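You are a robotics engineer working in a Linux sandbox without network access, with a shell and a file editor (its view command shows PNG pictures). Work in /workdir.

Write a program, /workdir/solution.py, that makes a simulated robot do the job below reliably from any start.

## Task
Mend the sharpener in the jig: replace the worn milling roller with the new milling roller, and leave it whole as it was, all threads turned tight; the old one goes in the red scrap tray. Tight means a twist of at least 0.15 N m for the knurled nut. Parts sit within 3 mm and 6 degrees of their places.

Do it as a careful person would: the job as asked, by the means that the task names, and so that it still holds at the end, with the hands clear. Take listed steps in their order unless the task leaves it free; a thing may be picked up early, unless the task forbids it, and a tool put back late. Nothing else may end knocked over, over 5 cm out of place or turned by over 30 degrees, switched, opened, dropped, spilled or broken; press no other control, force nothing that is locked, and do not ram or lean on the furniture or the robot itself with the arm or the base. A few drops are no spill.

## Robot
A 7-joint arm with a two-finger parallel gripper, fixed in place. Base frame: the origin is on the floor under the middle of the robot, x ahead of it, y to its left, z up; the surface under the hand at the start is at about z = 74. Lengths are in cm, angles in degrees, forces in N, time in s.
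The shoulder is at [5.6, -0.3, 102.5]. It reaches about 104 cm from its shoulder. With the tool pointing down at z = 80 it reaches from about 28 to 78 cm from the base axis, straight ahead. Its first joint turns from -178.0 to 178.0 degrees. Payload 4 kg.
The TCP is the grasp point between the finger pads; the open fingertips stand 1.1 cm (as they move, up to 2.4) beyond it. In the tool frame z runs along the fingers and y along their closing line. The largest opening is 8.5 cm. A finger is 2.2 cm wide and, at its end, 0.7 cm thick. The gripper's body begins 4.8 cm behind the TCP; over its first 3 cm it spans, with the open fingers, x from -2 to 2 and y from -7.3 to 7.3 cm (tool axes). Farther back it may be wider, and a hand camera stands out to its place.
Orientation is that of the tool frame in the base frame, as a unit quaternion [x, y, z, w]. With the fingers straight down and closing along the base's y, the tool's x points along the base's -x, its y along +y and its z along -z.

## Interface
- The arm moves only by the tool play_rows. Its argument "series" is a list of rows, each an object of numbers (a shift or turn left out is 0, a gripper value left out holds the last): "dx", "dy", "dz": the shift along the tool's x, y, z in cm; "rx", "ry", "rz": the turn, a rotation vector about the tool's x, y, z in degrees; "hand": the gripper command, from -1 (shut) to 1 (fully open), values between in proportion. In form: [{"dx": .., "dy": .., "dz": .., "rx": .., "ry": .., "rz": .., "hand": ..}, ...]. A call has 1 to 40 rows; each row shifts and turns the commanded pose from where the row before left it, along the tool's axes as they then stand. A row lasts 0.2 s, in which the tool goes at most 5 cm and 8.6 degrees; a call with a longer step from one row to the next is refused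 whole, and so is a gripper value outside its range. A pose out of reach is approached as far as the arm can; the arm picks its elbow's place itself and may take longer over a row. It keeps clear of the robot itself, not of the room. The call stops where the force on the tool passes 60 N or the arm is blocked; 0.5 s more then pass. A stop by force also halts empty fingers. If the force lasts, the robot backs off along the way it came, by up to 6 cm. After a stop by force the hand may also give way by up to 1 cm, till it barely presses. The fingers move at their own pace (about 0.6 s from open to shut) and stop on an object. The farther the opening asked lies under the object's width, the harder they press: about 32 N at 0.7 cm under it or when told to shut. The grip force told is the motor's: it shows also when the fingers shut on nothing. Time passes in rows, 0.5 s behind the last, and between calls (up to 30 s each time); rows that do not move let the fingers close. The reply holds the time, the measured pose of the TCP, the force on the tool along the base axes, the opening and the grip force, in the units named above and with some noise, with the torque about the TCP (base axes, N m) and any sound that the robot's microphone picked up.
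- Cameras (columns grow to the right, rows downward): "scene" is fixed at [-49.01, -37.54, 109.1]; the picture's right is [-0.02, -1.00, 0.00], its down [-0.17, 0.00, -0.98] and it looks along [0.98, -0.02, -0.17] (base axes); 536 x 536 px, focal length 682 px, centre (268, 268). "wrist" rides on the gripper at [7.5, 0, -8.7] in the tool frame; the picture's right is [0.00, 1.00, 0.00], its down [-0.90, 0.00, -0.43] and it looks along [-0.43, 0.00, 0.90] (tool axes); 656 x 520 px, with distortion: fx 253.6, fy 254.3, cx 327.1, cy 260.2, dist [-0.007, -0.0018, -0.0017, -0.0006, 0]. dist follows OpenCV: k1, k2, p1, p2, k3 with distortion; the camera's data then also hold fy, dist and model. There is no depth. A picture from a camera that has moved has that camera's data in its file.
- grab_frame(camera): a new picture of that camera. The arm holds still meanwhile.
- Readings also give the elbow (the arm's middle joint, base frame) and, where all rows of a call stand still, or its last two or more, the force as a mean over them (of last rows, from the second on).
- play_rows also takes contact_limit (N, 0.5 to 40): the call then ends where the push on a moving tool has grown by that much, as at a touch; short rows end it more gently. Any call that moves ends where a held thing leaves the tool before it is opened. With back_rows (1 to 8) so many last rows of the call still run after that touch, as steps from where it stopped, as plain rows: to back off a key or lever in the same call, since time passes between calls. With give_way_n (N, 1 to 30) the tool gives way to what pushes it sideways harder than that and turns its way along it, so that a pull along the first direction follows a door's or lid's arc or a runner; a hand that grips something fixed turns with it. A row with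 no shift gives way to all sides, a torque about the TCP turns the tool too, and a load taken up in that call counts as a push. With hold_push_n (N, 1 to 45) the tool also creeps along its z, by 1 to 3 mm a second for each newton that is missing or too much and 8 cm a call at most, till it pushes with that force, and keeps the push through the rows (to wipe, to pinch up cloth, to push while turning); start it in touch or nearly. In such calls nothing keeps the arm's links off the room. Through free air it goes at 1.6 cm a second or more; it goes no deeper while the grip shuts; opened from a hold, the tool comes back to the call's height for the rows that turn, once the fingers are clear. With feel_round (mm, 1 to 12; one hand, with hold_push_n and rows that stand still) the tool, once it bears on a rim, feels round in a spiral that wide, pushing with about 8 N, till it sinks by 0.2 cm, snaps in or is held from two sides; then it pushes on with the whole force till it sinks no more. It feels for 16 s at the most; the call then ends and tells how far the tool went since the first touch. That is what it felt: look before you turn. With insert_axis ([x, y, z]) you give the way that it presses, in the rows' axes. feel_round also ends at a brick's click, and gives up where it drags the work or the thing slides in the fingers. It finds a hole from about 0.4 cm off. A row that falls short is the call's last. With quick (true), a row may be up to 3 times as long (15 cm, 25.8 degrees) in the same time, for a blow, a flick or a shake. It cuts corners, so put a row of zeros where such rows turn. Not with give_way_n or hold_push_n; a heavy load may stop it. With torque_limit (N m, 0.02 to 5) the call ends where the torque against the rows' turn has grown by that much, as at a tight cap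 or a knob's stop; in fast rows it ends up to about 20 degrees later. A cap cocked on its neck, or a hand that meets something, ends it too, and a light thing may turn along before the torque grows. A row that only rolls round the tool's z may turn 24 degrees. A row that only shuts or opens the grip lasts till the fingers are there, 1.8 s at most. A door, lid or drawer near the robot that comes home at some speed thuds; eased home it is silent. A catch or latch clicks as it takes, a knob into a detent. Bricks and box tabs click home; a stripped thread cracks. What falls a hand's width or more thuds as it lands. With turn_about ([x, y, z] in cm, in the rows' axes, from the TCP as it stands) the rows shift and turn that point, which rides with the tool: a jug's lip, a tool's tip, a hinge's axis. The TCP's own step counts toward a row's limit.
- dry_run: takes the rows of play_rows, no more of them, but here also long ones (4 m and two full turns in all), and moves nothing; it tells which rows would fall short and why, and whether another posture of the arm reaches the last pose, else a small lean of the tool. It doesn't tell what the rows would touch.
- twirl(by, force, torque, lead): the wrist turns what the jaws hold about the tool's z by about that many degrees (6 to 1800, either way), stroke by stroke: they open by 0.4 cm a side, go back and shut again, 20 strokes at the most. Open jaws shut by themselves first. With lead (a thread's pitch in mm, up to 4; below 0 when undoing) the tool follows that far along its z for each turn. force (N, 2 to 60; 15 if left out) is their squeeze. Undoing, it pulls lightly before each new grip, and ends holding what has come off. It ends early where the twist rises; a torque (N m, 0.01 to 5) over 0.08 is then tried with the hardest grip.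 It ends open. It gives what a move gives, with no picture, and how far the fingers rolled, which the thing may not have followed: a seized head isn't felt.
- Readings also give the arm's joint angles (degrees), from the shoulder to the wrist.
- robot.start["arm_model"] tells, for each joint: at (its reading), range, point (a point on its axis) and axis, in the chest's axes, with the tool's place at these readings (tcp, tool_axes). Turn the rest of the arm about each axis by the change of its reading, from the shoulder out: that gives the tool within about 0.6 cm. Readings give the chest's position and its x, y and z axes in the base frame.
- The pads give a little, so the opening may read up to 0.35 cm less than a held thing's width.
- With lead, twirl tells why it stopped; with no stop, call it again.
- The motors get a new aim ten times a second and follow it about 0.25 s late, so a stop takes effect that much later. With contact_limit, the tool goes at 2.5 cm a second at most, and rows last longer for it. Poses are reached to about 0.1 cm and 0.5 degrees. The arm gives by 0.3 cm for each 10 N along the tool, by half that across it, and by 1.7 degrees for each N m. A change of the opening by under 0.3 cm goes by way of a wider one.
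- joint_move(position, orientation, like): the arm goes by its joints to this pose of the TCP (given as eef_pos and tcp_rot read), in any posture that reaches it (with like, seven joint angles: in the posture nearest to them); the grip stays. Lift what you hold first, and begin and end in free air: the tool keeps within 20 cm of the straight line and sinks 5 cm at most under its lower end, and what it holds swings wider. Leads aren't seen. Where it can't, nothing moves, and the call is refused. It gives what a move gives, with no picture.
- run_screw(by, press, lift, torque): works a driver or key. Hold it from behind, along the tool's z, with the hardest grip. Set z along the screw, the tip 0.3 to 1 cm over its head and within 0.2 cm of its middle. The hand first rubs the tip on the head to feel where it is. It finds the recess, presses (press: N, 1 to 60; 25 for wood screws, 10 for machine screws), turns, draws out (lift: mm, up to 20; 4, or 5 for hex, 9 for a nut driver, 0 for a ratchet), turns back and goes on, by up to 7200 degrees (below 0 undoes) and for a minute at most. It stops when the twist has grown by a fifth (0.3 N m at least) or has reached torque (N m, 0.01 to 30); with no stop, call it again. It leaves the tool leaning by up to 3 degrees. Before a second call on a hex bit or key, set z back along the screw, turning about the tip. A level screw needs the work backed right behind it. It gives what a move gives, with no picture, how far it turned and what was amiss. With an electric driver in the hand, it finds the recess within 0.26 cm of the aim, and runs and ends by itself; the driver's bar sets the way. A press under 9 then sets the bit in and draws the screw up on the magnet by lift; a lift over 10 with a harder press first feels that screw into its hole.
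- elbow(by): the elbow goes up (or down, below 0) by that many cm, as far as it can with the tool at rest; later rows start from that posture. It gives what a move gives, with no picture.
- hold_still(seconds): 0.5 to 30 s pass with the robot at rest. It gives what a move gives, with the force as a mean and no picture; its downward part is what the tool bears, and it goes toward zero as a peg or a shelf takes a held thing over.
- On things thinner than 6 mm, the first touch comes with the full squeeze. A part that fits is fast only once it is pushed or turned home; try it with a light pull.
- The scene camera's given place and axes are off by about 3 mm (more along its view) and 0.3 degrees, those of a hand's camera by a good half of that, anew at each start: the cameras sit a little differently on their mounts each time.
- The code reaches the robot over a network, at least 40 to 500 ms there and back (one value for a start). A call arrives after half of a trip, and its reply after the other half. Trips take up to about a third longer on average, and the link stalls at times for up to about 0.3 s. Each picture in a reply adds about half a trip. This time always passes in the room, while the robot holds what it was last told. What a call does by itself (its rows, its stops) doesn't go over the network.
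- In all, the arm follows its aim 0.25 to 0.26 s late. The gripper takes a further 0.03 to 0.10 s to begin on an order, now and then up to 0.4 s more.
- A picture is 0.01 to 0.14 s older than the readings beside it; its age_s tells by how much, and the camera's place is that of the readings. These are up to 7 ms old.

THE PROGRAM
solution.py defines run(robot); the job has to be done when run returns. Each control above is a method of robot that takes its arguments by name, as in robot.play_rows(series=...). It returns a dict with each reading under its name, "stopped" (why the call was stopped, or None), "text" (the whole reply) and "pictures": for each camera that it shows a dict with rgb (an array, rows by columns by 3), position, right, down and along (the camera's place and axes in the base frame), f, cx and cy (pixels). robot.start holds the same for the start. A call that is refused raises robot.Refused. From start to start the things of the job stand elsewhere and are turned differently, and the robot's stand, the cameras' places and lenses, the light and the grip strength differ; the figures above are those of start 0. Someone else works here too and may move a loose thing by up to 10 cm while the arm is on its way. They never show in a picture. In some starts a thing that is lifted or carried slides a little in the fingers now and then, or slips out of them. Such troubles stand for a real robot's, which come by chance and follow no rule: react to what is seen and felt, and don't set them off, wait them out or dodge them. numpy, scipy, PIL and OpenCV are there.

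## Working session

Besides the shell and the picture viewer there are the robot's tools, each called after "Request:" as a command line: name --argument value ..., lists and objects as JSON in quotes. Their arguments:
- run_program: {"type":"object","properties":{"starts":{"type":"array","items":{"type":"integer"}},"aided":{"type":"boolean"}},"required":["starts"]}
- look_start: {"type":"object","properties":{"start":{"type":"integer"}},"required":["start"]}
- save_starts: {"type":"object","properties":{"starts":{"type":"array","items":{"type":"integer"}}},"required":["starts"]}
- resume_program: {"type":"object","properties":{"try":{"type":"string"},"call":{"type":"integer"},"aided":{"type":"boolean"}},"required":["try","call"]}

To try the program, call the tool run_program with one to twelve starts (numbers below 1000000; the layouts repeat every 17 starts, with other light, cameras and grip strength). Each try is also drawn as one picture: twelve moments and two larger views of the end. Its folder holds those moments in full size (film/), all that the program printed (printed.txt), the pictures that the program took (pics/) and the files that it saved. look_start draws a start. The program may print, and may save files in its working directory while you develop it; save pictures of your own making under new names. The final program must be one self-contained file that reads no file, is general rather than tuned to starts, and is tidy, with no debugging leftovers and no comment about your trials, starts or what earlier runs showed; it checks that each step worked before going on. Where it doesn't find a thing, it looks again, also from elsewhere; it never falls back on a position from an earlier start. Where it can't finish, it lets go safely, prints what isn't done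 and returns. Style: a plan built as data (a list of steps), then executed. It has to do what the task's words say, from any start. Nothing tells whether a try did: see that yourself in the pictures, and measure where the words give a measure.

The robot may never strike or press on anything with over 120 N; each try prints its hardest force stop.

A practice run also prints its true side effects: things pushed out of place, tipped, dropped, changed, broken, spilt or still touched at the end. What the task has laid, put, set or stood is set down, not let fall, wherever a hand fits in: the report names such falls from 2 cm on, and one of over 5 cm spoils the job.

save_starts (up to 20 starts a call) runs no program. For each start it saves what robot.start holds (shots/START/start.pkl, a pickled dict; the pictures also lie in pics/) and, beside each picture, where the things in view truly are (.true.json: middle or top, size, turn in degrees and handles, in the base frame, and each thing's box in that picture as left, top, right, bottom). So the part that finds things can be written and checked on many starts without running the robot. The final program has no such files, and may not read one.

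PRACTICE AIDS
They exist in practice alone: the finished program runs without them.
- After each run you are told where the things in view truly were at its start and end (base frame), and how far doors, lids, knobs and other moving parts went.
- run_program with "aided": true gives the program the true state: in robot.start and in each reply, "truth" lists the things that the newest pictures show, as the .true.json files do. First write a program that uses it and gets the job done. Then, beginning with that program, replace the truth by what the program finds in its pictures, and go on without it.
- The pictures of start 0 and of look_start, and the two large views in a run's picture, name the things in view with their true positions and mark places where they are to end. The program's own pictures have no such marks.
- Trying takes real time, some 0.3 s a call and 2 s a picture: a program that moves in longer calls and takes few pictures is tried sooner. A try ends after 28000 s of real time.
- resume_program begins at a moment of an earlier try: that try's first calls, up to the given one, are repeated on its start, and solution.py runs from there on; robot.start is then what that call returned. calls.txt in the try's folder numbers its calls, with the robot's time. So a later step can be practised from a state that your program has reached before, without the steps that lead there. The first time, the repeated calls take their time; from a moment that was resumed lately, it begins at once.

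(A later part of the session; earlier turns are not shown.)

```bash
cd /workdir; cat src/50_bench.py
```

```text
# ---------------------------------------------------------------------------------------------
# The bench: where things are
# ---------------------------------------------------------------------------------------------

NOMINAL_TABLE = 74.0
TRAVEL_HEIGHT, OVERVIEW_HEIGHT = 20.0, 32.0
CARRY_HEIGHT, CLEARANCE = 3.2, 1.2
RUNWAY = 14.0
CELL, CELLS = 0.4, 300
DEEPEST_VANTAGE, DEEPEST_PART = 8.0, 13.0     # behind the jig's middle
SURE, TRUST, GUESSES = 0.72, 0.15, 20
RESTING, OVERLAP = 0.7, 0.45
FREE_SPREAD = (0.4, 0.4, 0.4, 8, 8, 8)
LEVEL_SPREAD = (0.3, 0.3, 1e-3, 1e-3, 1e-3, 3)
JITTER = grid((-0.15, 0.15), (-0.15, 0.15), [0], [0], [0], (-2, 0, 2))


class Bench:
    """The things on the table, and the ways of finding them."""

    def __init__(self, robot):
        self.arm = Arm(robot)
        self.table = NOMINAL_TABLE
        self.jig, self.body = Thing("jig", JIG_KIND), Thing("body", BODY_KIND, np.eye(4))
        self.tray, self.holder = Thing("scrap tray", TRAY_KIND), Thing("roller holder", HOLDER_KIND)
        self.things = {thing.name: thing for thing in (
            self.jig, self.body, self.tray, self.holder,
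            Thing("first nut", NUT_KIND, NUT_HOMES[0], (26, -8)), Thing("second nut", NUT_KIND, NUT_HOMES[1], (26, -2)),
            Thing("top", TOP_KIND, TOP_HOME, (16, -10)), Thing("ring gear", RING_KIND, RING_HOME, (16, 0)),
            Thing("worn roller", WORN_KIND), Thing("new roller", NEW_KIND))}
        self.held = self.hold = self.overview = self.views = None

    def others(self, *things):
        """The placed shapes of all known things but these."""
        if self.held:
            self.held.pose = self.arm.pose @ self.hold
        return [(thing.shape, thing.pose) for thing in self.things.values()
                if thing.pose is not None and thing not in things]

    def mount(self, part):
        part.pose, part.mounted = self.body.pose @ part.home, True

    def above(self, tool):
        """The tool raised into the free air over all things."""
        return raised(tool, max(self.table + TRAVEL_HEIGHT - tool[2, 3], 0))

    def travel(self, goal):
        """Bring the empty hand to a pose by way of the free air, and feel the way down."""
        for tool in (self.arm.aim, goal):
            above = self.above(tool)
            if not np.allclose(above, self.arm.aim, atol=0.02):
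                self.arm.move(above)
        if above[2, 3] > goal[2, 3] + 0.05 and self.arm.feel(goal, CAREFUL, BUMP):
            raise Trouble("something is in the way")

    def lifts(self, tools):
        """How far each tool pose must be raised for the hand and its load to pass over all things."""
        def cells(points):
            return tuple(np.clip((points - self.jig.middle)[:, :2] / CELL + CELLS / 2, 0, CELLS - 1).astype(int).T)

        relief = np.full((CELLS, CELLS), self.table + CARRY_HEIGHT)
        points = np.vstack([apply(pose, shape.skin) for shape, pose in self.others(self.held)])
        np.maximum.at(relief, cells(points), points[:, 2] + CLEARANCE)
        relief = ndimage.maximum_filter(relief, 1 + 2 * round(CLEARANCE / CELL))
        skin = np.vstack([WRIST.skin, fingers(self.arm.opening).skin, apply(self.hold, self.held.shape.skin)])
        swept = [apply(tool, skin) for tool in tools]
        return np.array([np.max(relief[cells(points)] - points[:, 2]) for points in swept])

    def route(self, goal):
        """The corners of a load's way. A flat part passes the sharpener lengthwise, clear of the table's edge."""
        start, jig = self.arm.aim, self.jig.pose
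        near, far = sorted((start, goal), key=lambda tool: apart(tool @ self.hold, jig))
        corner = shift(*np.copysign(RUNWAY, (inverse(jig) @ far)[0, 3]) * jig[:3, 0]) @ near
        passes = apart(near @ self.hold, jig) < RUNWAY / 4 and apart(near, far) > RUNWAY / 2
        return [start, corner, goal] if self.held.kind.period and passes and self.arm.reaches(corner) else [start, goal]

    def carry(self, goal):
        """Bring the held part to a pose, slowly and no higher than it must go, so that a slip does little harm."""
        arm = self.arm
        tools = [arm.aim] + [tool for leg in pairwise(self.route(goal)) for tool in arm.path(*leg, STEADY)[1:]]
        heights = np.array([tool[2, 3] for tool in tools]) + self.lifts(tools)
        heights[[0, -1]] = np.maximum(heights[[0, -1]], [arm.aim[2, 3], goal[2, 3]])
        heights = ndimage.maximum_filter1d(heights, 3)
        heights = np.minimum(np.maximum.accumulate(heights), np.maximum.accumulate(heights[::-1])[::-1])
        poses = [arm.aim]
        for tool in [raised(tool, height - tool[2, 3]) for tool, height in zip(tools, heights)] + [goal]:
            poses += arm.path(poses[-1], tool, 2 * STEADY)[1:]
        if arm.follow(poses, contact_limit=BUMP):
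            raise Trouble(f"something is in the way of the {self.held.name}")

    def vantage(self, point, twist, height, back=3.0):
        """The upright tool at a height over the table with a point in view, drawn in to where it is safe."""
        home = placed(np.eye(4), self.arm.base) @ turn(z=self.arm.bearing(point)) @ shift(x=50)
        for share in np.linspace(0, 1, 21):
            spot = np.r_[(point + share * (home[:3, 3] - point))[:2], self.table + height]
            if self.jig.pose is not None:
                spot = spot - self.jig.pose[:3, 1] * max(apply(inverse(self.jig.pose), spot)[1] - DEEPEST_VANTAGE, 0)
            tool = shift(*spot) @ turn(z=self.arm.bearing(spot) + twist) @ DOWN @ shift(x=-back)
            if self.arm.reaches(tool):
                return tool
        raise Trouble("there is no place to look from")

    def look_from(self, tool):
        self.travel(tool)
        return self.arm.look()

    def look_at(self, point):
        """Two views of a point, from either side."""
        twists = (70 * self.arm.side, -70 * self.arm.side)
        self.views = [self.look_from(self.vantage(point, twist, TRAVEL_HEIGHT)) for twist in twists]
        return self.views

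    def look_over(self, point):
        """A wide view round a point."""
        return self.look_from(self.vantage(point, 145 * self.arm.side, OVERVIEW_HEIGHT, back=0))

    def examine(self, views, mount_spread=FIXED):
        """Fit the jig, and the body with all that is mounted on it, to the views."""
        teams = [[self.jig], [thing for thing in self.things.values() if thing.mounted]]
        groups = [Group([(thing.shape, thing.pose) for thing in team], team[0].pose, LEVEL_SPREAD) for team in teams]
        motions, correction = fit(views, groups, self.others(*teams[0], *teams[1]), mount_spread=mount_spread)
        for team, motion in zip(teams, motions):
            for thing in team:
                thing.pose = motion @ thing.pose
        self.arm.correction = self.arm.correction @ correction
        if apart(self.jig.pose, self.body.pose) > 0.5:
            raise Trouble("the sharpener doesn't sit in its jig")

    def floors(self, pose):
        """The heights of the level surfaces on which a thing at this pose may stand, and how far off it may seem."""
        bases = ((self.holder, 2.5, HOLDER_SEAT), (self.tray, 5.0, TRAY_FLOOR), (self.body, 2.0, CARRIER))
        for base, reach, height in bases:
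            if base.pose is not None and apart(base.pose, pose) < reach:
                yield base.pose[2, 3] + height, RESTING / 2
        yield self.table, RESTING

    def refine(self, thing, views, pose, others):
        """A thing's pose as fitted to the views; if it about rests on a level surface, then exactly so."""
        def fit_about_middle(start, spread, reaches):
            return fitted(views, shape, start, shift(*apply(start, shape.middle)), spread, others, reaches)

        shape, reaches = thing.shape, REACHES
        if shape is ROLLER and tilt_of(pose) > 45:
            pose, reaches = lying_roller(views, pose), REACHES[-1:] * 2
        pose = fit_about_middle(pose, FREE_SPREAD if thing.kind.grip and len(views) > 1 else LEVEL_SPREAD, reaches)
        tip, middle = min(np.array(thing.kind.rests) - tilt_of(pose), key=abs), apply(pose, shape.middle)
        for floor, leeway in self.floors(pose):
            rest = resting(shape, turn(*tip * unit(np.cross(UP, pose[:3, 2]))) @ pose, np.r_[middle[:2], floor])
            off = np.linalg.norm(apply(rest, shape.middle) - middle)
            if np.radians(abs(tip)) * shape.radius < 0.3 and off < leeway:
                return fit_about_middle(rest, LEVEL_SPREAD, reaches[-2:])
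        sunk = self.table - bottom(shape, pose)
        return fit_about_middle(raised(pose, sunk), LEVEL_SPREAD, reaches[-2:]) if sunk > 0 else pose

    def credible(self, thing, views, pose, others):
        """Whether a thing at this pose has its colour, rests on something, and takes no other thing's room."""
        shape, colour = thing.shape, tone(views, thing.shape, pose, others)
        middle, core = apply(pose, shape.middle), apply(pose, shape.core)
        twins = [apply(at, shape.middle) for other, at in others if other is shape]
        solids = [(other, at) for other, at in others if thing.kind.grip or other in (JIG, BODY)]
        depth = -np.min([other.distance(apply(inverse(at), core)) for other, at in solids], 0, initial=0)
        return (all(low < value < high for value, (low, high) in zip(colour, thing.kind.colour))
                and all(np.linalg.norm(middle - twin) > 1 for twin in twins)
                and np.mean(depth > 0.1) < 0.2 and np.max(depth) < OVERLAP
                and (bottom(shape, pose) < self.table + RESTING or gap_between(shape, pose, others) < RESTING))

    def rate(self, thing, views, guesses):
        """Refine guesses at a thing's pose; gives (support, pose) for the credible ones, the best first."""
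        others = self.others(thing)
        poses = [self.refine(thing, views, guess, others) for guess in guesses]
        return best_first((support(views, thing.shape, pose, others), pose) for pose in poses
                          if self.credible(thing, views, pose, others))

    def recognise(self, thing, point, guesses=(), sure=SURE):
        """Look for a thing near a point, at any height and tilt if need be; gives (support, pose) of the best find."""
        views, others, flat = self.look_at(point), self.others(thing), np.r_[point[:2], self.table]
        expected = (self.rate(thing, views, guesses) + [(0, None)])[0]
        if expected[0] > sure:
            return expected
        guesses = scan(views, thing.shape, orientations(thing.kind, thing.kind.rests), [flat],
                       grid(around(5, 0.33), around(5, 0.33), [0]), others)[:GUESSES]
        if not thing.kind.grip:
            guesses[3:] = [guesses[0] @ nudge(step) for step in JITTER]
        plumb = [flat + UP * z for z in range(16)]
        heights = [apply(pose, shape.skin)[:, 2].max() for shape, pose in others
                   if shape.distance(apply(inverse(pose), plumb)).min() < 1 + thing.shape.radius]
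        if thing.kind.grip and heights:
            guesses += scan(views, thing.shape, orientations(thing.kind, range(0, 31 if thing.kind.period else 61, 15)),
                            [flat + UP * z for z in np.arange(1.6, max(heights) - self.table + 2, 3.6)],
                            grid(around(2.4, 0.4), around(2.4, 0.4), around(1.2, 0.6)), others)[:GUESSES // 2]
        for score, pose in self.rate(thing, views, guesses):
            if expected[0] < thing.kind.proof or min(abs(np.array(thing.kind.rests) - tilt_of(expected[1]))) > 5:
                margin = 0
            else:
                margin = TRUST if thing.shape is ROLLER or apart(pose, expected[1]) > 2.5 else TRUST / 3
            if score > expected[0] + margin:
                return score, pose
        return expected

    def leads(self, thing, point):
        """Points where a thing may be, with guesses at its pose, as wide views from all round a point suggest."""
        outward, tried, loose = turn(z=self.arm.bearing(point)), [], bool(thing.kind.grip)
        for offset in ((0, 0, 0), (-14, 0, 0), (0, 20, 0), (0, -20, 0), (-14, 35, 0)):
            view, most = self.look_over(point + apply(outward, offset)), len(tried) + 2 + loose
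            tiles = np.r_[view.tool[:2, 3], self.table] + grid(around(30, 12), around(30, 12), [0])
            guesses = scan([view], thing.shape, orientations(thing.kind, thing.kind.rests), tiles,
                           grid(around(6, 0.5), around(6, 0.5), [0]), self.others(thing))
            if loose:
                guesses = [guess for guess in guesses if (inverse(self.jig.pose) @ guess)[1, 3] < DEEPEST_PART]
            likely = [pose for score, pose in self.rate(thing, [view], guesses[:3 * GUESSES if loose else 10])
                      if score > 0.8 * thing.kind.proof]
            for guess in likely + guesses[:3 * loose]:
                middle = apply(guess, thing.shape.middle)
                if len(tried) < most and all(np.linalg.norm(middle - at) > 2 for at in tried):
                    tried.append(middle)
                    yield middle, [guess]
            if loose and not any(offset):
                yield from ((base.middle, []) for base in (self.body, self.holder, self.tray))

    def search(self, thing, point, best=(0, None)):
        """Follow leads till a thing shows clearly; failing that, take the best find."""
        for lead in self.leads(thing, point):
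            best = best_first([best, self.recognise(thing, *lead)])[0]
            if best[0] > thing.kind.proof + TRUST:
                break
        if best[0] < thing.kind.proof:
            raise Missing(f"the {thing.name} is nowhere to be seen")
        thing.seen_at(best[1])

    def locate(self, thing, sure=SURE):
        """Look where a thing is now; unless it shows surely where it was, look round, and again at any new place."""
        for base in (self.holder, self.tray):
            if thing.kind.grip and apart(base.pose, thing.pose) < 3:
                before = base.pose
                self.locate(base)
                thing.pose = base.pose @ inverse(before) @ thing.pose
        if thing.mounted:
            return self.examine(self.look_at(self.body.middle))
        for _ in range(3):
            score, pose = self.recognise(thing, thing.middle, [thing.pose], sure)
            if score >= thing.kind.proof and np.linalg.norm(apply(pose, thing.shape.middle) - thing.middle) < 2.5:
                return thing.seen_at(pose)
            if score > thing.kind.proof + TRUST:
                thing.seen_at(pose)
            else:
                self.search(thing, thing.middle, (score, pose))
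        raise Trouble(f"the views of the {thing.name} don't agree")
```

```bash
cd /workdir; cat src/55_handling.py
```

```text
# ---------------------------------------------------------------------------------------------
# Handling parts
# ---------------------------------------------------------------------------------------------

FINGER_ROOM = 1.5
HOVER = 1.5
SEATED, HOP, GIVE = 0.65, 0.6, 0.4
SPACING, PROBES = 2.5, 9
STEEPEST = 60
DRAG = 6.0


def grasp(part, lean=0, along=0):
    """The tool's pose in the frame of a part that it grips."""
    grip = part.kind.grip
    height = grip.height if abs(lean) <= 30 else grip.waist
    return shift(along, 0, height) @ turn(y=lean) @ DOWN @ shift(z=grip.bite - fingertip(grip.width))


def grasps(bench, part, pose, most_lean):
    """Tool poses that grip a part at a pose, the handiest first."""
    spins, rated = range(0, 360, 180 if part.kind.period or 25 < tilt_of(pose) < 155 else 30), []
    for spin, lean, along in product(spins, range(-180, 180, 15), part.kind.grip.shifts):
        tool = pose @ turn(z=spin) @ grasp(part, lean, along)
        slant = 180 - tilt_of(tool)
        if slant <= most_lean + 1:
            cost = bench.arm.strain(tool) + lean ** 2 / 60 + 3 * abs(along)
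            rated += [(-cost - 20 * lift, raised(tool, lift)) for lift in (0, 0.2, 0.4, 0.7)
                      if lift < 0.25 + np.sin(np.radians(slant))]
    return [tool for _, tool in best_first(rated)]


def hand_fits(bench, tool, openings, others, give=0.0):
    """Whether the arm gets to a pose from above, and the hand, at these openings, touches none of the others."""
    if not (bench.arm.reaches(tool) and bench.arm.reaches(bench.above(tool))):
        return False
    hand = [(fingers(opening), 0.04 - give) for opening in openings] + [(WRIST, 0.6 - give)]
    return (all(bottom(shape, tool) > bench.table + margin for shape, margin in hand)
            and all(gap_between(shape, tool, others) > margin for shape, margin in hand))


def has_room(bench, tool, part, give=0.0):
    """Whether the hand fits round a part, both shut on it and open."""
    width = part.kind.grip.width
    return hand_fits(bench, tool, (width, width + FINGER_ROOM), bench.others(part), give)


def placing(bench, part, hold, goals, most_lean=STEEPEST + 15, give=0.0):
    """The handiest tool pose that brings a part, held so, to the first goal that allows it; or None."""
    arm, twist = bench.arm, bench.arm.twist(part.pose @ inverse(hold))
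    for goal in goals:
        tools = [goal @ turn(z=spin) @ inverse(hold) for spin in range(0, 360, 360 if part.kind.period else 15)]
        for tool in sorted(tools, key=lambda tool: arm.strain(tool) + abs(arm.twist(tool) - twist) / 60):
            if 180 - tilt_of(tool) <= most_lean + 1 and has_room(bench, tool, part, give):
                return tool
    return None


def plan_grasp(bench, part, pose, goals, most_lean=STEEPEST):
    """A tool pose that grips a part at a pose so that it can be brought to one of the goals; or None."""
    for tool in grasps(bench, part, pose, most_lean) if goals else []:
        if (has_room(bench, tool, part) and placing(bench, part, inverse(tool) @ pose, goals, most_lean) is not None
                and bench.arm.can_pass(bench.above(tool), tool)):
            return tool
    return None


def beside_jig(bench, aside, ahead):
    """A point of the table, so far to the side away from the tray and so far ahead of the jig."""
    side = -np.sign(apply(inverse(bench.jig.pose), bench.tray.middle)[0])
    return apply(bench.jig.pose, [side * aside, ahead, 0])


def survey_table(bench):
    """Take the wide view from which free spots are chosen."""
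    bench.overview = bench.look_over(beside_jig(bench, 16, -7))


def free_spots(bench, part, tilt=0):
    """Poses for a part on bare table within reach, the nearest to its stand first; a tilted one lies crosswise."""
    def bare(points):
        own = part.shape.distance(apply(inverse(part.pose), points)) < SPACING
        return np.all(own | (view.plain_areas(points) == table)) and view.shows(points, others).all()

    jig, view, others = bench.jig.pose, bench.overview, bench.others(part)
    wish = beside_jig(bench, *part.stand)
    points = apply(jig, grid(around(30, 2), range(-18, 3, 2), [0]))
    table = 1 + np.bincount(view.plain_areas(points))[1:].argmax()
    half = np.ptp(part.shape.skin, axis=0)[:2] / 2 + 1.2 if tilt == 0 else [part.shape.radius + 1.2] * 2
    patch = apply(placed(jig, 0), grid(around(half[0], 0.3), around(half[1], 0.3), [0]))
    taken, spots = [], []
    for point in sorted(points, key=lambda at: np.linalg.norm(at - wish)):
        facing = turn(z=bench.arm.bearing(point))
        if (len(taken) < 4 and all(np.linalg.norm(point - other) > 4.5 for other in taken)
                and bench.arm.reaches(bench.above(placed(facing @ DOWN, point))) and bare(point + patch)):
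            turns = [facing @ turn(z=bearing) @ turn(y=tilt) for bearing in (90, -90, 60, -60)] if tilt else [jig]
            poses = [resting(part.shape, orientation, point) for orientation in turns]
            poses = [pose for pose in poses if gap_between(part.shape, pose, others) > SPACING]
            taken, spots = taken + [point] * bool(poses), spots + poses
    return [spot @ turn(z=spin) for spot in spots for spin in ((0, 180) if part.kind.period else (0,))]


def take_hold(bench, part, hold):
    part.mounted = False
    bench.held, bench.hold, bench.arm.load = part, hold, part.kind.grip.width


def draw_clear(bench):
    """Draw the held part off whatever it sits on or over; tells whether it came."""
    pose = bench.arm.aim @ bench.hold
    axis = pose[:3, 2] if tilt_of(pose) < 30 else UP
    return not bench.arm.push(shift(*axis * max(bench.lifts([bench.arm.aim])[0], HOP)) @ bench.arm.aim, CAREFUL, BUMP)


def pick(bench, part, tool):
    """Grip a part as planned, after a last look at it, and draw it clear."""
    arm, width = bench.arm, part.kind.grip.width
    hold = inverse(tool) @ part.pose
    bench.travel(bench.above(tool))
    arm.open(width + FINGER_ROOM)
    bench.travel(raised(tool, 2 * HOVER))
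    arm.settle(raised(tool, 2 * HOVER), 0.15)
    if not part.mounted:
        view = arm.look()
        rated = bench.rate(part, [*bench.views, view], [part.pose])
        if not rated or support([view], part.shape, rated[0][1], bench.others(part)) < 0.7 * part.kind.proof:
            raise Trouble(f"the {part.name} is no longer where it was")
        part.pose, planned = rated[0][1], tool
        tool = part.pose @ inverse(hold)
        if not within(tool, planned, HOVER, 30):
            raise Trouble(f"the {part.name} lies otherwise than it seemed")
    if arm.feel(tool, CAREFUL, BUMP):
        raise Trouble(f"the fingers don't get round the {part.name}")
    arm.settle(tool, 0.08)
    arm.close_on(width)
    error = inverse(arm.pose) @ tool
    take_hold(bench, part, shift(error[0, 3], 0, error[2, 3]) @ turn(y=rotation_of(error)[1]) @ hold)
    if not draw_clear(bench):
        arm.move(tool, CAREFUL)
        let_go(bench)
        raise Trouble(f"the {part.name} is stuck")


def check_grip(bench, view):
    """See how the held part sits between the pads: it may have tipped or slid."""
    part, grip = bench.held, bench.held.kind.grip
    others, pose = bench.others(part), view.tool @ bench.hold
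    pads = view.tool @ shift(z=fingertip(grip.width) - grip.bite)
    slips = [(0.05, np.zeros(6), (0.05, 0.03, 0.05, 0.1, 0.5, 0.1))]
    slips += [(0, (0, 0, 0, 0, tip, 0), (0.05, 0.03, 0.05, 0.1, 4, 0.1)) for tip in (-12, -8, -4, 4, 8, 12)]
    slips += [(0, (0, 0, slide, 0, 0, 0), (0.05, 0.03, 0.3, 0.1, 0.5, 0.1)) for slide in (-0.5, -0.25, 0.25, 0.5, 0.75)]
    rated = []
    for bonus, slip, spread in slips:
        guess = fitted([view], part.shape, pivoted(pose, pads, slip), pads, spread, others, reaches=(3, 2, 1.5))
        rated.append((bonus + support([view], part.shape, guess, others), guess))
    bench.hold = inverse(view.tool) @ best_first(rated)[0][1]


def probes(count):
    """Level offsets in a widening spiral."""
    return (0.17 * np.sqrt(k) * np.array([np.cos(2.4 * k), np.sin(2.4 * k), 0]) for k in range(count))


def lower(bench, tool):
    """Lower the held part till something bears it; gives how far the tool then is above its goal."""
    if not bench.arm.push(raised(tool, -SEATED), SLOW, TOUCH):
        raise Trouble(f"nothing bears the {bench.held.name} where it should")
    return bench.arm.pose[2, 3] - tool[2, 3]


def seat(bench, tool, slack):
    """Lower the held part till it is home; where it catches, wiggle it, and then try beside the spot."""
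    arm, lowest, centre, offsets = bench.arm, np.inf, tool, probes(PROBES)
    while (offset := next(offsets, None)) is not None:
        target = shift(*offset) @ centre
        if arm.feel(raised(target, arm.aim[2, 3] - tool[2, 3]), SLOW, TOUCH):
            continue
        before, height = np.inf, lower(bench, target)
        while slack / 5 < height < before - 0.2:
            arm.wiggle((arm.aim @ bench.hold)[:3, 3])
            before, height = height, lower(bench, target)
        if height <= slack:
            return
        if height < lowest - 0.4:
            lowest, centre, offsets = height, target, islice(probes(PROBES), 1, None)
        arm.move(raised(arm.aim, HOP), SLOW)
    raise Trouble(f"the {bench.held.name} doesn't go down to its place")


def let_go(bench):
    """Open the fingers a little and draw them up."""
    arm = bench.arm
    if bench.held:
        bench.held.pose, bench.held = arm.pose @ bench.hold, None
    arm.open(arm.opening + FINGER_ROOM)
    arm.move(raised(arm.aim, 2 * HOVER), CAREFUL)


def put(bench, goals, entry=0.0):
    """Set the held part down at the first goal that suits; entry is the height of what it slides over."""
    arm, part = bench.arm, bench.held
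    for _ in range(3):
        tool = placing(bench, part, bench.hold, goals, give=GIVE)
        if tool is None:
            break
        goal = tool @ bench.hold
        bench.carry(raised(tool, entry + HOVER))
        check_grip(bench, arm.look())
        tool = goal @ inverse(bench.hold)
        if has_room(bench, tool, part, GIVE):
            arm.settle(raised(tool, entry + SEATED))
            if entry:
                seat(bench, tool, min(SEATED, 0.55 * entry))
            elif lower(bench, tool) > SEATED:
                raise Trouble(f"something is under the {part.name}")
            return let_go(bench)
    raise Trouble(f"the {part.name} can't be set down as it is held")


def drags(bench, part):
    """Ways to drag a part clear of the other things and toward its stand, with poses of the shut hand behind it."""
    others, wish, floor = bench.others(part), beside_jig(bench, *part.stand), bottom(part.shape, part.pose)
    least = min(gap_between(part.shape, part.pose, others), 0.3) - 0.15
    facing, rated = bench.arm.bearing(part.middle), []
    for angle in range(0, 360, 30) if floor < bench.table + 1 else []:
        way = turn(z=angle)[:3, 0]
        gaps = [gap_between(part.shape, shift(*far * way) @ part.pose, others) for far in np.linspace(1, DRAG, 6)]
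        if min(gaps) > least:
            rated.append((min(gaps[-1], 3) - 0.5 * np.linalg.norm(part.middle + DRAG * way - wish), way))
    offsets, twists = np.arange(0, part.shape.radius + 2.5, 0.5), (135, -135, 90, -90, 45, -45)
    for (_, way), lean, behind, twist in product(best_first(rated), (0, 15, 30), offsets, twists):
        tool = turn(z=facing) @ turn(y=-lean) @ turn(z=twist) @ DOWN @ shift(z=-fingertip(0))
        tool = shift(*(part.middle - behind * way)[:2], floor + 0.3 - bottom(fingers(0), tool)) @ tool
        yield tool, shift(*(DRAG + 1) * way) @ tool


def drag(bench, part):
    """Drag a part that can't be gripped a little way into the open."""
    for start, end in drags(bench, part):
        if hand_fits(bench, start, [0], bench.others(), -0.2) and hand_fits(bench, end, [0], bench.others(part)):
            bench.travel(bench.above(start))
            bench.arm.open(0)
            bench.travel(start)
            bench.arm.feel(end, CAREFUL, BUMP)
            part.pose = shift(*(bench.arm.pose - start)[:2, 3] * DRAG / (DRAG + 1)) @ part.pose
            bench.arm.move(shift(*0.5 * unit((start - end)[:3, 3])) @ bench.arm.aim, CAREFUL)
            return let_go(bench)
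    raise Trouble(f"the {part.name} can't be got at where it lies")


def stands_up(bench, part, pose):
    """Whether a part that lay at a pose could be stood up on the spot."""
    upright = resting(part.shape, turn(z=heading(pose[:3, 2])), np.r_[apply(pose, part.shape.middle)[:2], bench.table])
    return plan_grasp(bench, part, pose, [upright]) is not None


def set_aside(bench, part):
    """Move a part that was just seen to a free spot: upright, or else so that it can be stood up from there."""
    for tilt in np.arange(0, tilt_of(part.pose) + 45, 90):
        goals = free_spots(bench, part, tilt)
        if tilt == 90:
            goals = list(islice((goal for goal in goals if stands_up(bench, part, goal)), 4))
        tool = plan_grasp(bench, part, part.pose, goals)
        if tool is not None:
            pick(bench, part, tool)
            return put(bench, goals)
    drag(bench, part)


def fetch(bench, part, goals):
    """Pick up a part that was just seen, in a grip that suits the goals; if need be, stand it up first."""
    for _ in range(4):
        tool = plan_grasp(bench, part, part.pose, goals, STEEPEST / 2)
        if tool is not None:
            return pick(bench, part, tool)
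        set_aside(bench, part)
        survey_table(bench)
        bench.locate(part)
    raise Trouble(f"there is no fit grip on the {part.name}")


def set_down_below(bench):
    """Lower what the hand holds till something bears it, and let go."""
    if bench.arm.load:
        bench.arm.feel(raised(bench.arm.aim, bench.table - bench.arm.aim[2, 3]), SLOW, TOUCH)
    let_go(bench)


def clear_hand(bench):
    """Leave the hand empty and in free air, setting down what it holds."""
    if bench.held and bench.arm.load:
        if not draw_clear(bench):
            return let_go(bench)
        tilts = (0, 90, tilt_of(DOWN @ bench.hold))
        put(bench, [spot for tilt in tilts for spot in free_spots(bench, bench.held, tilt)])
    elif bench.held or bench.arm.aim[2, 3] < bench.table + TRAVEL_HEIGHT - 1:
        let_go(bench)
    bench.travel(bench.above(bench.arm.aim))
    if bench.arm.wound_up:
        bench.arm.unwind()
```

```bash
cd /workdir; cat src/00_head.py src/20_things.py src/40_arm.py
```

```text
"""Replace the worn milling roller of the sharpener that stands in the jig.

Every thing is described by a few prisms. Their edges are fitted to the wrist camera's pictures,
on the table as well as between the fingers. The job is the list PLAN; each of its steps looks
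where its part is, brings it to its goal and checks the result. A step that goes wrong starts
over from whatever is then seen.

Lengths are in cm and angles in degrees; a pose is a 4 x 4 matrix in the base frame.
"""
from collections import namedtuple
from contextlib import suppress
from functools import lru_cache
from itertools import islice, pairwise, product

import cv2
import numpy as np
from scipy import ndimage
from scipy.spatial.transform import Rotation

UP = np.array([0.0, 0.0, 1.0])


class Trouble(Exception):
    """A step went wrong in a way that a fresh attempt may cure."""


class Missing(Trouble):
    """A whole search didn't find a thing."""



# ---------------------------------------------------------------------------------------------
# The things of the job, and the hand
# ---------------------------------------------------------------------------------------------

STUD_X, STUD_TOP = 4.0, 14.2
PIN_Y, PIN_TOP = 1.1, 10.8
STUD_HOLES = [(-STUD_X, 0.0), (STUD_X, 0.0)]

JIG = Shape(Prism(7.8, 5.2, 0, 0, 0.8), Prism(6.0, 3.9, 0.3, 0.8, 2.8), step=0.4)
BODY = Shape(Prism(4.8, 2.7, 0.8, 0.9, 6.0, role="bulk"), cylinder(2.0, 6.0, 6.7),
             *[Prism(0.8, 2.7, 0.8, 2.8, 10.9, x) for x, _ in STUD_HOLES],
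             *[cylinder(0.28, 10.9, STUD_TOP, x) for x, _ in STUD_HOLES],
             *[Prism(3.2, 0.1, 0, 10.7, 10.9, 0, y, "bulk") for y in (-2.5, 2.5)])
RING = Shape(Prism(4.9, 2.9, 0.8, 0, 0.8), cylinder(1.9, 0, 0.8, role="hole"),
             *[cylinder(0.33, 0, 0.8, x, role="hole") for x, _ in STUD_HOLES])
TOP = Shape(Prism(4.9, 2.9, 0.8, 0, 1.4), cylinder(1.38, 1.4, 2.6), cylinder(0.78, 0, 2.6, role="hole"),
            *[cylinder(0.33, 0, 1.4, x, role="hole") for x, _ in STUD_HOLES])
NUT = Shape(cylinder(0.68, 0, 1.25), cylinder(1.28, 1.25, 2.4), cylinder(0.32, 0, 2.4, role="hole"), step=0.2)
ROLLER = Shape(cylinder(0.7, 0, 5.0), cylinder(0.55, 5.0, 5.8), cylinder(0.73, 4.85, 5.15, role="bulk"), step=0.2)
HOLDER = Shape(Prism(3.0, 3.0, 0, 0, 1.4), cylinder(0.17, 1.4, 3.2, role="bulk"))
TRAY = Shape(Prism(6.5, 5.0, 0.9, 0.5, 2.7, role="shell"), Prism(6.2, 4.7, 0.7, 0.4, 2.7, role="hole"),
             Prism(6.2, 4.7, 0.7, 0, 0.4, role="bulk"),
             *[Prism(0.14, 4.3, 0, 0, 2.7, x, 0, "bulk") for x in (-6.35, 6.35)],
             *[Prism(5.8, 0.14, 0, 0, 2.7, 0, y, "bulk") for y in (-4.85, 4.85)], step=0.4)

ROLLER_RIMS = np.array([0, 4.27, 5.05, 5.8])     # its foot, both ends of its pinion, and its cap
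CARRIER, BOSS_TOP, HOLDER_SEAT, TRAY_FLOOR, TRAY_INSIDE = 6.7, 2.6, 1.4, 0.4, (6.8, 5.3)
RING_HOME, TOP_HOME = shift(z=10.9), shift(z=11.7)
ROLLER_HOMES = [shift(0, y, CARRIER) for y in (-PIN_Y, PIN_Y)]
NUT_HOMES = [shift(x, y, 13.1) for x, y in STUD_HOLES]
PITCH, THREAD_LENGTH = 0.1, 0.6
SHARPENER = Shape(*[prism._replace(x=prism.x + at[0, 3], z0=prism.z0 + at[2, 3], z1=prism.z1 + at[2, 3])
                    for shape, at in [(JIG, np.eye(4)), (TOP, TOP_HOME), *[(NUT, at) for at in NUT_HOMES]]
                    for prism in shape.prisms], Prism(4.8, 2.7, 0.8, 0.9, 11.7, role="bulk"), step=0.4)

# Where the fingers take a part: its width there, the height of the grip on a standing and on a
# lying part, how far the tips reach past it, and the shifts along the part that are worth trying.
Grip = namedtuple("Grip", "width height waist bite shifts")

# period: the turn after which it looks the same (0 if round); rests: the tilts at which it comes
# to rest; proof: the support that its edges must find.
Kind = namedtuple("Kind", "shape period rests colour proof grip", defaults=(None,))

# The ranges of a thing's colour.
Colour = namedtuple("Colour", "warmth yellowness lightness", defaults=[(-9, 9)] * 3)

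GREY = (-0.3, 0.31)
NUT_GRIP, ROLLER_GRIP = Grip(2.55, 1.85, 1.8, 0.5, (0,)), Grip(1.38, 5.0, 3.4, 0.6, (0,))
TOP_GRIP = Grip(5.8, 0.7, 1.25, 0.52, (0, -1.5, 1.5, -3, 3))
RING_GRIP = TOP_GRIP._replace(height=0.4, waist=0.4, bite=0.28)

SHARPENER_KIND = Kind(SHARPENER, 180, (0,), Colour(), 0.52)
JIG_KIND, BODY_KIND = SHARPENER_KIND._replace(shape=JIG), SHARPENER_KIND._replace(shape=BODY)
TRAY_KIND = Kind(TRAY, 180, (0,), Colour((0.35, 1), yellowness=(-1, 0.14)), 0.5)
HOLDER_KIND = Kind(HOLDER, 90, (0,), Colour((0.2, 0.7)), 0.5)
NUT_KIND = Kind(NUT, 0, (0, 65, 90, 180), Colour(GREY, lightness=(0, 0.65)), 0.45, NUT_GRIP)
TOP_KIND = Kind(TOP, 180, (0, 90, 180), Colour(GREY, lightness=(0.4, 2)), 0.5, TOP_GRIP)
RING_KIND = Kind(RING, 180, (0,), Colour(GREY, lightness=(0.25, 2)), 0.5, RING_GRIP)
WORN_KIND = Kind(ROLLER, 0, (0, 90), Colour((0.35, 1), (0.06, 1), (0, 0.6)), 0.4, ROLLER_GRIP)
NEW_KIND = WORN_KIND._replace(colour=Colour((-0.4, 0.55)))


class Thing:
    """A thing of the job, and where it was last seen.

    Its home is its pose on the sharpener's body; its stand is where it best waits on the table:
    so far beside the jig, away from the tray, and so far ahead of it.
    """

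    def __init__(self, name, kind, home=None, stand=(10, -11)):
        self.name, self.kind, self.shape, self.home, self.stand = name, kind, kind.shape, home, stand
        self.pose = None
        self.mounted = False

    @property
    def middle(self):
        return apply(self.pose, self.shape.middle)

    def seen_at(self, pose):
        self.pose = pose if self.pose is None else likest(self.kind, pose, self.pose)


def orientations(kind, tilts):
    """Orientations that cover all the ways in which a thing can lie at these tilts."""
    fine = np.degrees(0.8 / kind.shape.radius)
    spins = np.arange(0, kind.period, fine) if kind.period else [0]
    for tilt in tilts:
        count = max(1, round(360 * np.sin(np.radians(tilt)) / max(fine, 25 if kind.period else 0)))
        for bearing, spin in product(np.arange(count) * 360 / count, spins):
            yield turn(z=bearing) @ turn(y=tilt) @ turn(z=spin - bearing)


def likest(kind, pose, former):
    """Of the poses in which a thing looks the same, the one nearest to a former pose; a round thing gets a level y."""
    if not kind.period:
        return placed(turn(z=heading(pose[:3, 2])) @ turn(y=tilt_of(pose)), pose[:3, 3])
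    return pose @ turn(z=kind.period * round(yaw_of(inverse(pose) @ former) / kind.period))


def resting(shape, orientation, point):
    """The pose in which a shape's middle is over a point and its lowest spot is level with it."""
    middle = apply(orientation, shape.middle)
    return shift(*point - [middle[0], middle[1], bottom(shape, orientation)]) @ orientation


FULL_OPENING = 8.5
WRIST = Shape(cylinder(4.3, -31, -7.3), Prism(1.5, 2.0, 0, -10.8, -6.6, -3.9),
              Prism(1.9, 1.7, 0, -10.5, -6.8, 7.5), Prism(2.4, 5.0, 0, -14.6, -11.5, 5.5), step=1.0)


def fingertip(opening):
    """How far the fingertips stand beyond the TCP; they swing forward as they close."""
    return np.sqrt(5.71 ** 2 - (opening / 2 - 0.54) ** 2) - 3.24


@lru_cache(maxsize=32)
def fingers(opening):
    """Pads, links and palm in the tool frame."""
    tip, half = fingertip(opening), opening / 2
    return Shape(Prism(2.0, 5.5 + 0.22 * opening, 0, -8.0, -4.8),
                 *[Prism(1.1, 0.37, 0, tip - 3.8, tip, 0, side * (half + 0.37)) for side in (-1, 1)],
                 *[Prism(1.5, 0.7, 0, tip - 5.0, tip - 3.0, 0, side * (half + 1.2)) for side in (-1, 1)],
                 *[Prism(2.0, 2.1, 0, -4.8, tip - 4.0, 0, side * (0.7 * half + 2.3)) for side in (-1, 1)], step=0.5)


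# ---------------------------------------------------------------------------------------------
# The arm
# ---------------------------------------------------------------------------------------------

DOWN = turn(x=180)
ROW_KEYS = ("dx", "dy", "dz", "rx", "ry", "rz")
ROW_TURN, ROW_ROLL, CALL_ROWS = 8.0, 24.0, 40
FAST, STEADY, CAREFUL, SLOW = 4.0, 1.0, 0.4, 0.12     # cm for each row
TOUCH, BUMP = 3.0, 7.0                                # N
YIELD = 0.05                                          # cm for each N
MOST_TWIST = 160
SQUEEZE = 1.0


def split(tool):
    """A tool's orientation as a lean from straight down (a rotation vector) and a yaw."""
    lean = unit(np.cross(-UP, tool[:3, 2])) * (180 - tilt_of(tool))
    return lean, yaw_of(turn(*-lean) @ tool)


def rows_along(poses):
    steps = [inverse(here) @ there for here, there in zip(poses, poses[1:])]
    return [dict(zip(ROW_KEYS, map(float, [*step[:3, 3], *rotation_of(step)]))) for step in steps]


class Arm:
    """The robot's arm, moved by poses. Its aim is the commanded pose, from which rows go on."""

    def __init__(self, robot):
        self.robot, self.reading = robot, robot.start
        self.aim = self.pose
        self.load, self.wound_up = None, False
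        self.mount = inverse(self.pose) @ camera_pose(robot.start["pictures"]["wrist"])
        self.correction = np.eye(4)
        joints = robot.start["arm_model"]["point"] @ np.array(robot.start["chest axes"]) + robot.start["chest position"]
        self.base, self.shoulder, elbow, wrist = joints[[0, 1, 3, 5]]
        self.hand_length = np.linalg.norm(wrist - self.pose[:3, 3])
        self.upper_arm, self.forearm = np.linalg.norm(elbow - self.shoulder), np.linalg.norm(wrist - elbow)

    @property
    def pose(self):
        pose = shift(*self.reading["eef_pos"])
        pose[:3, :3] = Rotation.from_quat(self.reading["tcp_rot"]).as_matrix()
        return pose

    @property
    def opening(self):
        return self.reading["width"]

    @property
    def side(self):
        """To which side the tool is twisted: 1 or -1."""
        return np.copysign(1, self.twist(self.aim))

    def wrist(self, tool):
        return tool[:3, 3] - self.hand_length * tool[:3, 2]

    def bearing(self, point):
        return heading(point - self.base)

    def twist(self, tool):
        """How far the camera's side of the tool is turned from facing outward."""
        return wrap(split(tool)[1] - self.bearing(self.wrist(tool)))

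    def reaches(self, tool):
        """Whether the arm gets to a pose with its elbow up and its wrist bent down, well within its limits."""
        out = self.wrist(tool) - self.shoulder
        far = np.linalg.norm(out)
        if not 0.44 < far / (self.upper_arm + self.forearm) < 0.985:
            return False
        bend = np.arccos((self.forearm ** 2 + far ** 2 - self.upper_arm ** 2) / (2 * self.forearm * far))
        dip = bend - np.arcsin(out[2] / far)
        hand = (turn(y=-np.degrees(dip)) @ turn(z=-heading(out)) @ tool)[:3, :3]
        roll = np.degrees(np.arctan2(hand[0, 1], hand[0, 0]))
        return hand[2, 2] < -0.15 and hand[0, 2] > -0.3 and max(abs(roll), abs(self.twist(tool))) < MOST_TWIST

    def can_pass(self, *goals):
        """Whether the joints allow the way through these poses, as a dry run tells."""
        poses = [self.aim]
        for goal in goals:
            poses += self.path(poses[-1], goal, FAST)[::-3][::-1]
        return "would fall short" not in self.robot.dry_run(series=rows_along(poses)[:CALL_ROWS])

    def strain(self, tool):
        """A cost that prefers the tool upright, with wrist and camera on the robot's side."""
        outward = unit((tool[:3, 3] - self.base) * [1, 1, 0])
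        return ((180 - tilt_of(tool)) ** 2 / 30 + 60 * max(0, -tool[:3, 2] @ outward)
                + abs(abs(self.twist(tool)) - 135) / 30)

    def path(self, start, goal, step):
        """Poses along the straight way to a goal, turning the way round that the wrist allows."""
        (lean, yaw), (final_lean, final_yaw) = split(start), split(goal)
        swing = wrap(final_yaw - yaw)
        if abs(swing) > 10:
            swing = self.twist(goal) - self.twist(start)
            swing += wrap(self.bearing(self.wrist(goal)) - self.bearing(self.wrist(start)))
        way = goal[:3, 3] - start[:3, 3]
        turning = abs(swing) + np.linalg.norm(final_lean - lean)
        count = 1 + int(max(np.linalg.norm(way) / step, turning / ROW_TURN))
        return [placed(turn(*lean + share * (final_lean - lean)) @ turn(z=yaw + share * swing) @ DOWN,
                       start[:3, 3] + share * way) for share in np.linspace(0, 1, count + 1)]

    def play(self, rows, **limits):
        """Play rows; tells whether one of the limits ended them."""
        for first in range(0, len(rows), CALL_ROWS):
            self.reading = self.robot.play_rows(series=rows[first:first + CALL_ROWS], **limits)
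            if self.reading["stopped"]:
                self.aim = self.pose
                break
        stopped = self.reading["stopped"] or ""
        if self.load and ("left the tool" in stopped or self.opening < self.load - 0.65 * SQUEEZE):
            self.load = None
            raise Trouble("the part slipped out of the fingers")
        if stopped and not limits:
            raise Trouble(f"the arm was stopped: {stopped}")
        return bool(stopped)

    def follow(self, poses, **limits):
        self.aim = poses[-1]
        stopped = self.play(rows_along(poses), **limits)
        if not within(self.pose, self.aim, 1.2, 6):
            self.aim, self.wound_up = self.pose, True
            raise Trouble("the arm fell short of its way")
        return stopped

    def move(self, goal, step=FAST):
        self.follow(self.path(self.aim, goal, step))

    def unwind(self):
        """Go back through the free air to the posture of the start, where all joints have room."""
        start = self.robot.start
        self.play(rows_along(self.path(self.aim, placed(self.aim, start["eef_pos"]), FAST)))
        self.aim, self.wound_up = self.pose, False
        self.reading = self.robot.joint_move(position=start["eef_pos"], orientation=start["tcp_rot"],
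                                             like=start["joint angles"])
        self.aim = self.pose

    def feel(self, goal, step, force):
        """Go toward a pose till the push on the tool grows by a force; tells whether it did."""
        poses = self.path(self.aim, goal, step)
        touched = self.follow(poses, contact_limit=force)
        if touched:
            way = unit(goal[:3, 3] - poses[0][:3, 3])
            nearest = min(poses, key=lambda pose: np.linalg.norm(pose[:3, 3] - self.pose[:3, 3]))
            self.aim = shift(*way * (way @ (self.pose - nearest)[:3, 3])) @ nearest
        return touched

    def pause(self, then=()):
        """Go on through some poses and stand still; gives the mean force on the tool."""
        poses = [self.aim, *then]
        self.follow(poses + poses[-1:] * 3)
        return np.array(self.reading["mean force"])

    def settle(self, goal, tolerance=0.06):
        """Get to a pose in free air, taking up what the arm falls short of its aim."""
        for _ in range(4):
            if within(self.pose, goal, tolerance, 6 * tolerance):
                return
            lag = inverse(self.aim) @ self.pose
            self.aim = self.aim @ nudge(0.6 * np.r_[lag[:3, 3], rotation_of(lag)])
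            self.move(goal, CAREFUL)

    def push(self, goal, step, force):
        """Go to a pose, on through brief knocks, unless a lasting force stands against it; tells whether one does."""
        free, way, reached = self.pause(), unit((goal - self.aim)[:3, 3]), -np.inf
        while way @ (goal - self.aim)[:3, 3] > 0 and self.feel(goal, step, force):
            felt = self.pause([shift(*force * YIELD * way) @ self.aim]) - free
            before, reached = reached, way @ self.pose[:3, 3]
            if -felt @ way > 0.6 * force or np.linalg.norm(felt) > force + BUMP or reached < before + 0.03:
                return True
        return (free - self.pause()) @ way > 0.6 * force

    def wiggle(self, point, size=0.16):
        """Rub what the tool holds round and twist it to and fro about the plumb line through a point."""
        phase = np.linspace(0, 8 * np.pi, 37)
        steps = np.c_[np.cos(phase), np.sin(phase), np.zeros((len(phase), 3)), 8 * np.sin(1.6 * phase)]
        steps *= size * np.sqrt(np.abs(np.sin(phase / 8)))[:, None]
        self.pause([pivoted(raised(self.aim, -0.1), shift(*point), step) for step in steps])

    def roll(self, angle, lead=0.0, step=ROW_ROLL, **limits):
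        """Turn the upright tool anticlockwise as seen from above, rising by the lead for each turn."""
        angles = np.linspace(0, angle, 2 + int(abs(angle) / step - 1e-6))
        return self.follow([self.aim @ shift(z=-lead * at / 360) @ turn(z=-at) for at in angles], **limits)

    def open(self, opening):
        self.load = None
        self.play([{"hand": float(np.clip(2 * opening / FULL_OPENING - 1, -1, 1))}])

    def close_on(self, width):
        self.open(width - SQUEEZE)
        if abs(self.opening - width + 0.1) > 0.45:
            raise Trouble("the fingers didn't close on the part")

    def look(self):
        picture = self.robot.grab_frame(camera="wrist")["pictures"]["wrist"]
        return View(picture, self.mount, self.correction, self.opening)
```

```bash
cd /workdir; cat dev/stress2.py; cat dev/trace.py; cat dev/sub.py; cat runs/034_start4/printed.txt | head -80; ls runs | tail -30
```

```text
_RNG = np.random.default_rng()
_DROP = dict(on=False, done=False)
_follow, _carry = Arm.follow, Bench.carry
def _carry2(b, goal):
    _DROP['on'] = b.held.name == 'top' and not _DROP['done']
    _carry(b, goal)
def _follow2(arm, poses, **limits):
    if not _DROP['on']: return _follow(arm, poses, **limits)
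    _DROP.update(on=False, done=True); b = _S['bench']
    k = int(_RNG.integers(1, 13))
    _follow(arm, poses[:k + 1], **limits)
    at = inverse(b.jig.pose) @ arm.pose @ b.hold
    width = arm.opening; arm.open(width + 0.7); arm.open(width - 1)
    t = [x for x in arm.robot.grab_frame(camera='wrist')['truth'] + arm.robot.grab_frame(camera='scene')['truth'] if x['name'] == 'sharpener top']
    print('DROP at', at[:3, 3].round(), '->', *([apply(inverse(b.jig.pose), t[0]['centre']).round(), t[0].get('tilt')] if t else ['unseen']))
    raise Trouble('dropped')
Bench.carry, Arm.follow = _carry2, _follow2
SEARCHES = 1
PLAN[:] = [s for s in PLAN if not any(w in s[0] for w in ('worn', 'put in', 'screw on'))]


# ======================= development trace (not part of the final program) =======================
import pickle as _pickle, time as _time, traceback as _tb
np.set_printoptions(suppress=True, precision=2, linewidth=250)
_LOG = open('log.txt', 'w', buffering=1)
_S = dict(n=0, t=0.0, truth=[], depth=0, bench=None, k=0)
_SHOTS = open('shots.bin', 'wb')
_NAMES = {'first nut': 'knurled nut', 'second nut': 'knurled nut', 'top': 'sharpener top', 'ring gear': 'ring gear',
          'worn roller': 'worn milling roller', 'new roller': 'new milling roller', 'scrap tray': 'scrap tray',
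          'roller holder': 'roller holder', 'body': 'sharpener body'}
def _log(*a):
    print('%4d %6.1f' % (_S['n'], _S['t']), ' ' * _S['depth'], *a, file=_LOG)
def _err(thing, pose=None):
    pose = thing.pose if pose is None else pose
    ts = [t for t in _S['truth'] or [] if t['name'] == _NAMES.get(thing.name) and 'centre' in t]
    if not ts or pose is None: return ''
    sk = apply(pose, thing.shape.skin); m = apply(pose, thing.shape.middle)
    t = min(ts, key=lambda t: np.linalg.norm(m - t['centre']))
    return 'ERR %s true tilt %s%s' % (m - t['centre'], t.get('tilt'), ' dyaw %.1f' % wrap(yaw_of(pose) - t['yaw'], thing.kind.period) if thing.kind.period else '')
def _p(pose): return '%s t%.1f y%.1f' % (pose[:3, 3], tilt_of(pose), yaw_of(pose))
class _Robot:
    def __init__(s, r): s.r = r; s.start = r.start; s.Refused = r.Refused
    def __getattr__(s, name):
        def call(**k):
            o = getattr(s.r, name)(**k); _S['n'] += 1; _S['t'] = o.get('time_s', _S['t'])
            if name == 'grab_frame':
                _S['truth'] = o.get('truth'); b = _S['bench']; pic = dict(o['pictures'][k['camera']])
                pic['png'] = cv2.imencode('.png', pic.pop('rgb'))[1]
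                b.others()
                _pickle.dump(dict(n=_S['n'], cam=k['camera'], pic=pic, truth=o.get('truth'), mount=b.arm.mount, correction=b.arm.correction,
                                  reading={a: v for a, v in b.arm.reading.items() if a not in ('pictures', 'truth')}, table=b.table, held=b.held and b.held.name, hold=b.hold,
                                  things={t.name: (t.pose, t.mounted, t.home) for t in b.things.values()}), _SHOTS); _SHOTS.flush()
            if 'eef_pos' in o:
                print('%4d %6.1f      .' % (_S['n'], _S['t']), name, len(k.get('series', [])), {a: v for a, v in k.items() if a != 'series'} or '', np.array(o['eef_pos']), 'j%s' % np.round(o['joint angles']).astype(int)[4:],
                      'F', np.array(o.get('mean force', o['force'])), 'tz %.2f w %.2f g %.0f' % (o['torque'][2], o['width'], o['grasp_force']), (o['stopped'] or '')[:60], file=_LOG)
            return o
        return call
def _wrap(owner, name, after=None, before=None):
    get, put_ = (owner.__getitem__, owner.__setitem__) if isinstance(owner, dict) else (lambda n: getattr(owner, n), lambda n, v: setattr(owner, n, v))
    f = get(name)
    def g(*a, **k):
        if before: before(*a, **k)
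        _S['depth'] += 1; t0 = _time.process_time()
        try: r = f(*a, **k)
        except Exception as e:
            _S['depth'] -= 1
            if not getattr(e, 'told', 0): _log('!!', name, repr(e)); e.told = 1
            raise
        _S['depth'] -= 1; _S['cpu'] = _time.process_time() - t0
        if after: after(r, *a, **k)
        return r
    put_(name, g)
_G = globals()
_wrap(Bench, '__init__', lambda r, b, robot: _S.update(bench=b))
_wrap(_G, 'perform', before=lambda b, label, *a: _log('=====', label))
_wrap(Bench, 'rate', lambda r, b, th, vs, gs: _log('rate', th.name, len(vs), 'views', len(gs), 'guesses', np.array([x[0] for x in r[:4]]), *([_p(r[0][1]), 'tone', np.array(tone(vs, th.shape, r[0][1], b.others(th))), _err(th, r[0][1])] if r else [])))
_wrap(Bench, 'recognise', lambda r, b, th, *a: _log('recognise', th.name, '%.2f' % r[0], *([] if r[1] is None else [_p(r[1]), _err(th, r[1])]), 'cpu %.1f' % _S['cpu']))
_wrap(Bench, 'search', before=lambda b, th, p, *a: _log('SEARCH', th.name, p))
_wrap(Bench, 'examine', lambda r, b, vs, *a: _log('examine', _p(b.body.pose), 'in jig', (inverse(b.jig.pose) @ b.body.pose)[:2, 3], 'corr', b.arm.correction[:3, 3], rotation_of(b.arm.correction), _err(b.body),
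      {t.name[:6]: round(float(support(vs, t.shape, t.pose, b.others(t))), 2) for t in b.things.values() if t.mounted}))
_wrap(_G, 'plan_grasp', lambda r, b, part, pose, goals, *a: _log('plan', part.name, 't%.0f' % tilt_of(pose), len(goals), 'goals', 't%.0f' % tilt_of(goals[0]) if len(goals) else '', None if r is None else '%s lean %.0f twist %.0f' % (r[:3, 3], 180 - tilt_of(r), b.arm.twist(r)), 'cpu %.1f' % _S['cpu']))
_wrap(_G, 'drag', lambda r, b, part: _log('DRAGGED', part.name, _p(part.pose), 'cpu %.1f' % _S['cpu']), lambda b, part: _log('DRAG', part.name, _p(part.pose)))
_wrap(_G, 'pick', before=lambda b, part, tool: _log('PICK', part.name))
_wrap(_G, 'put', before=lambda b, goals, *a, **k: _log('PUT', b.held.name, _p(goals[0]) if len(goals) else None))
def _grip_after(r, b, view):
    d = inverse(_S['hold']) @ b.hold
    _log('grip', b.held.name, 'moved', (b.hold - _S['hold'])[:3, 3], 'tip %.1f' % tilt_of(d), 'support %.2f' % support([view], b.held.shape, view.tool @ b.hold, b.others(b.held)), _err(b.held, view.tool @ b.hold))
_wrap(_G, 'check_grip', _grip_after, lambda b, v: _S.update(hold=b.hold))
_wrap(_G, 'seat', lambda r, b, tool, sl: _log('SEATED', b.held.name, 'after', _S['k'], 'pushes; off', (b.arm.pose - tool)[:3, 3]), lambda b, tool, sl: _S.update(k=0))
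_wrap(Arm, 'push', lambda r, a, goal, step, force: (_S.update(k=_S['k'] + 1), _log('push', r, 'short by', (a.pose - goal)[:3, 3])))
_wrap(_G, 'tighten', lambda r, b, nut: _log('TIGHTEN', nut.name, '%.3f' % r, 'twist %.0f' % b.arm.twist(b.arm.pose)))
_wrap(Arm, 'wiggle', lambda r, a, *p: _log('wiggle'))
_run = run
def run(robot):
    try: _run(_Robot(robot))
    except Exception:
        _log(_tb.format_exc()); print(_tb.format_exc()[-600:])
    _log('END cpu %.0f' % _time.process_time())
def sub(p,*pairs):
    p='/workdir/'+p if '/' in p else '/workdir/src/'+p; s=open(p).read()
    for a,b in pairs:
        if isinstance(a,tuple):
            i=s.index(a[0]); j=s.index(a[1],i) if a[1] else len(s); s=s[:i]+b+s[j:]
        else:
            assert a in s,a; s=s.replace(a,b)
    open(p,'w').write(s)
DROP at [-6. -0. 15.] -> [-21.  -1.   1.] 180
take off the top: dropped
take off the top: the part slipped out of the fingers
take off the top: the fingers don't get round the top
take off the top: the fingers don't get round the top
take off the top: the fingers don't get round the top
take off the top: the fingers don't get round the top
take off the top: the fingers don't get round the top
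take off the top: the fingers don't get round the top
take off the top: the fingers don't get round the top
take off the top: the fingers don't get round the top
Not done: take off the top; take off the ring gear; put on the ring gear; put on the top
031_start45
031_start46
031_start47
031_start48
031_start49
031_start50
031_start51
031_start52
033_start53
033_start54
033_start55
033_start56
033_start57
033_start58
033_start59
033_start60
033_start61
033_start62
033_start63
033_start64
034_start0
034_start10
034_start13
034_start14
034_start16
034_start2
034_start3
034_start4
034_start6
034_start8
```

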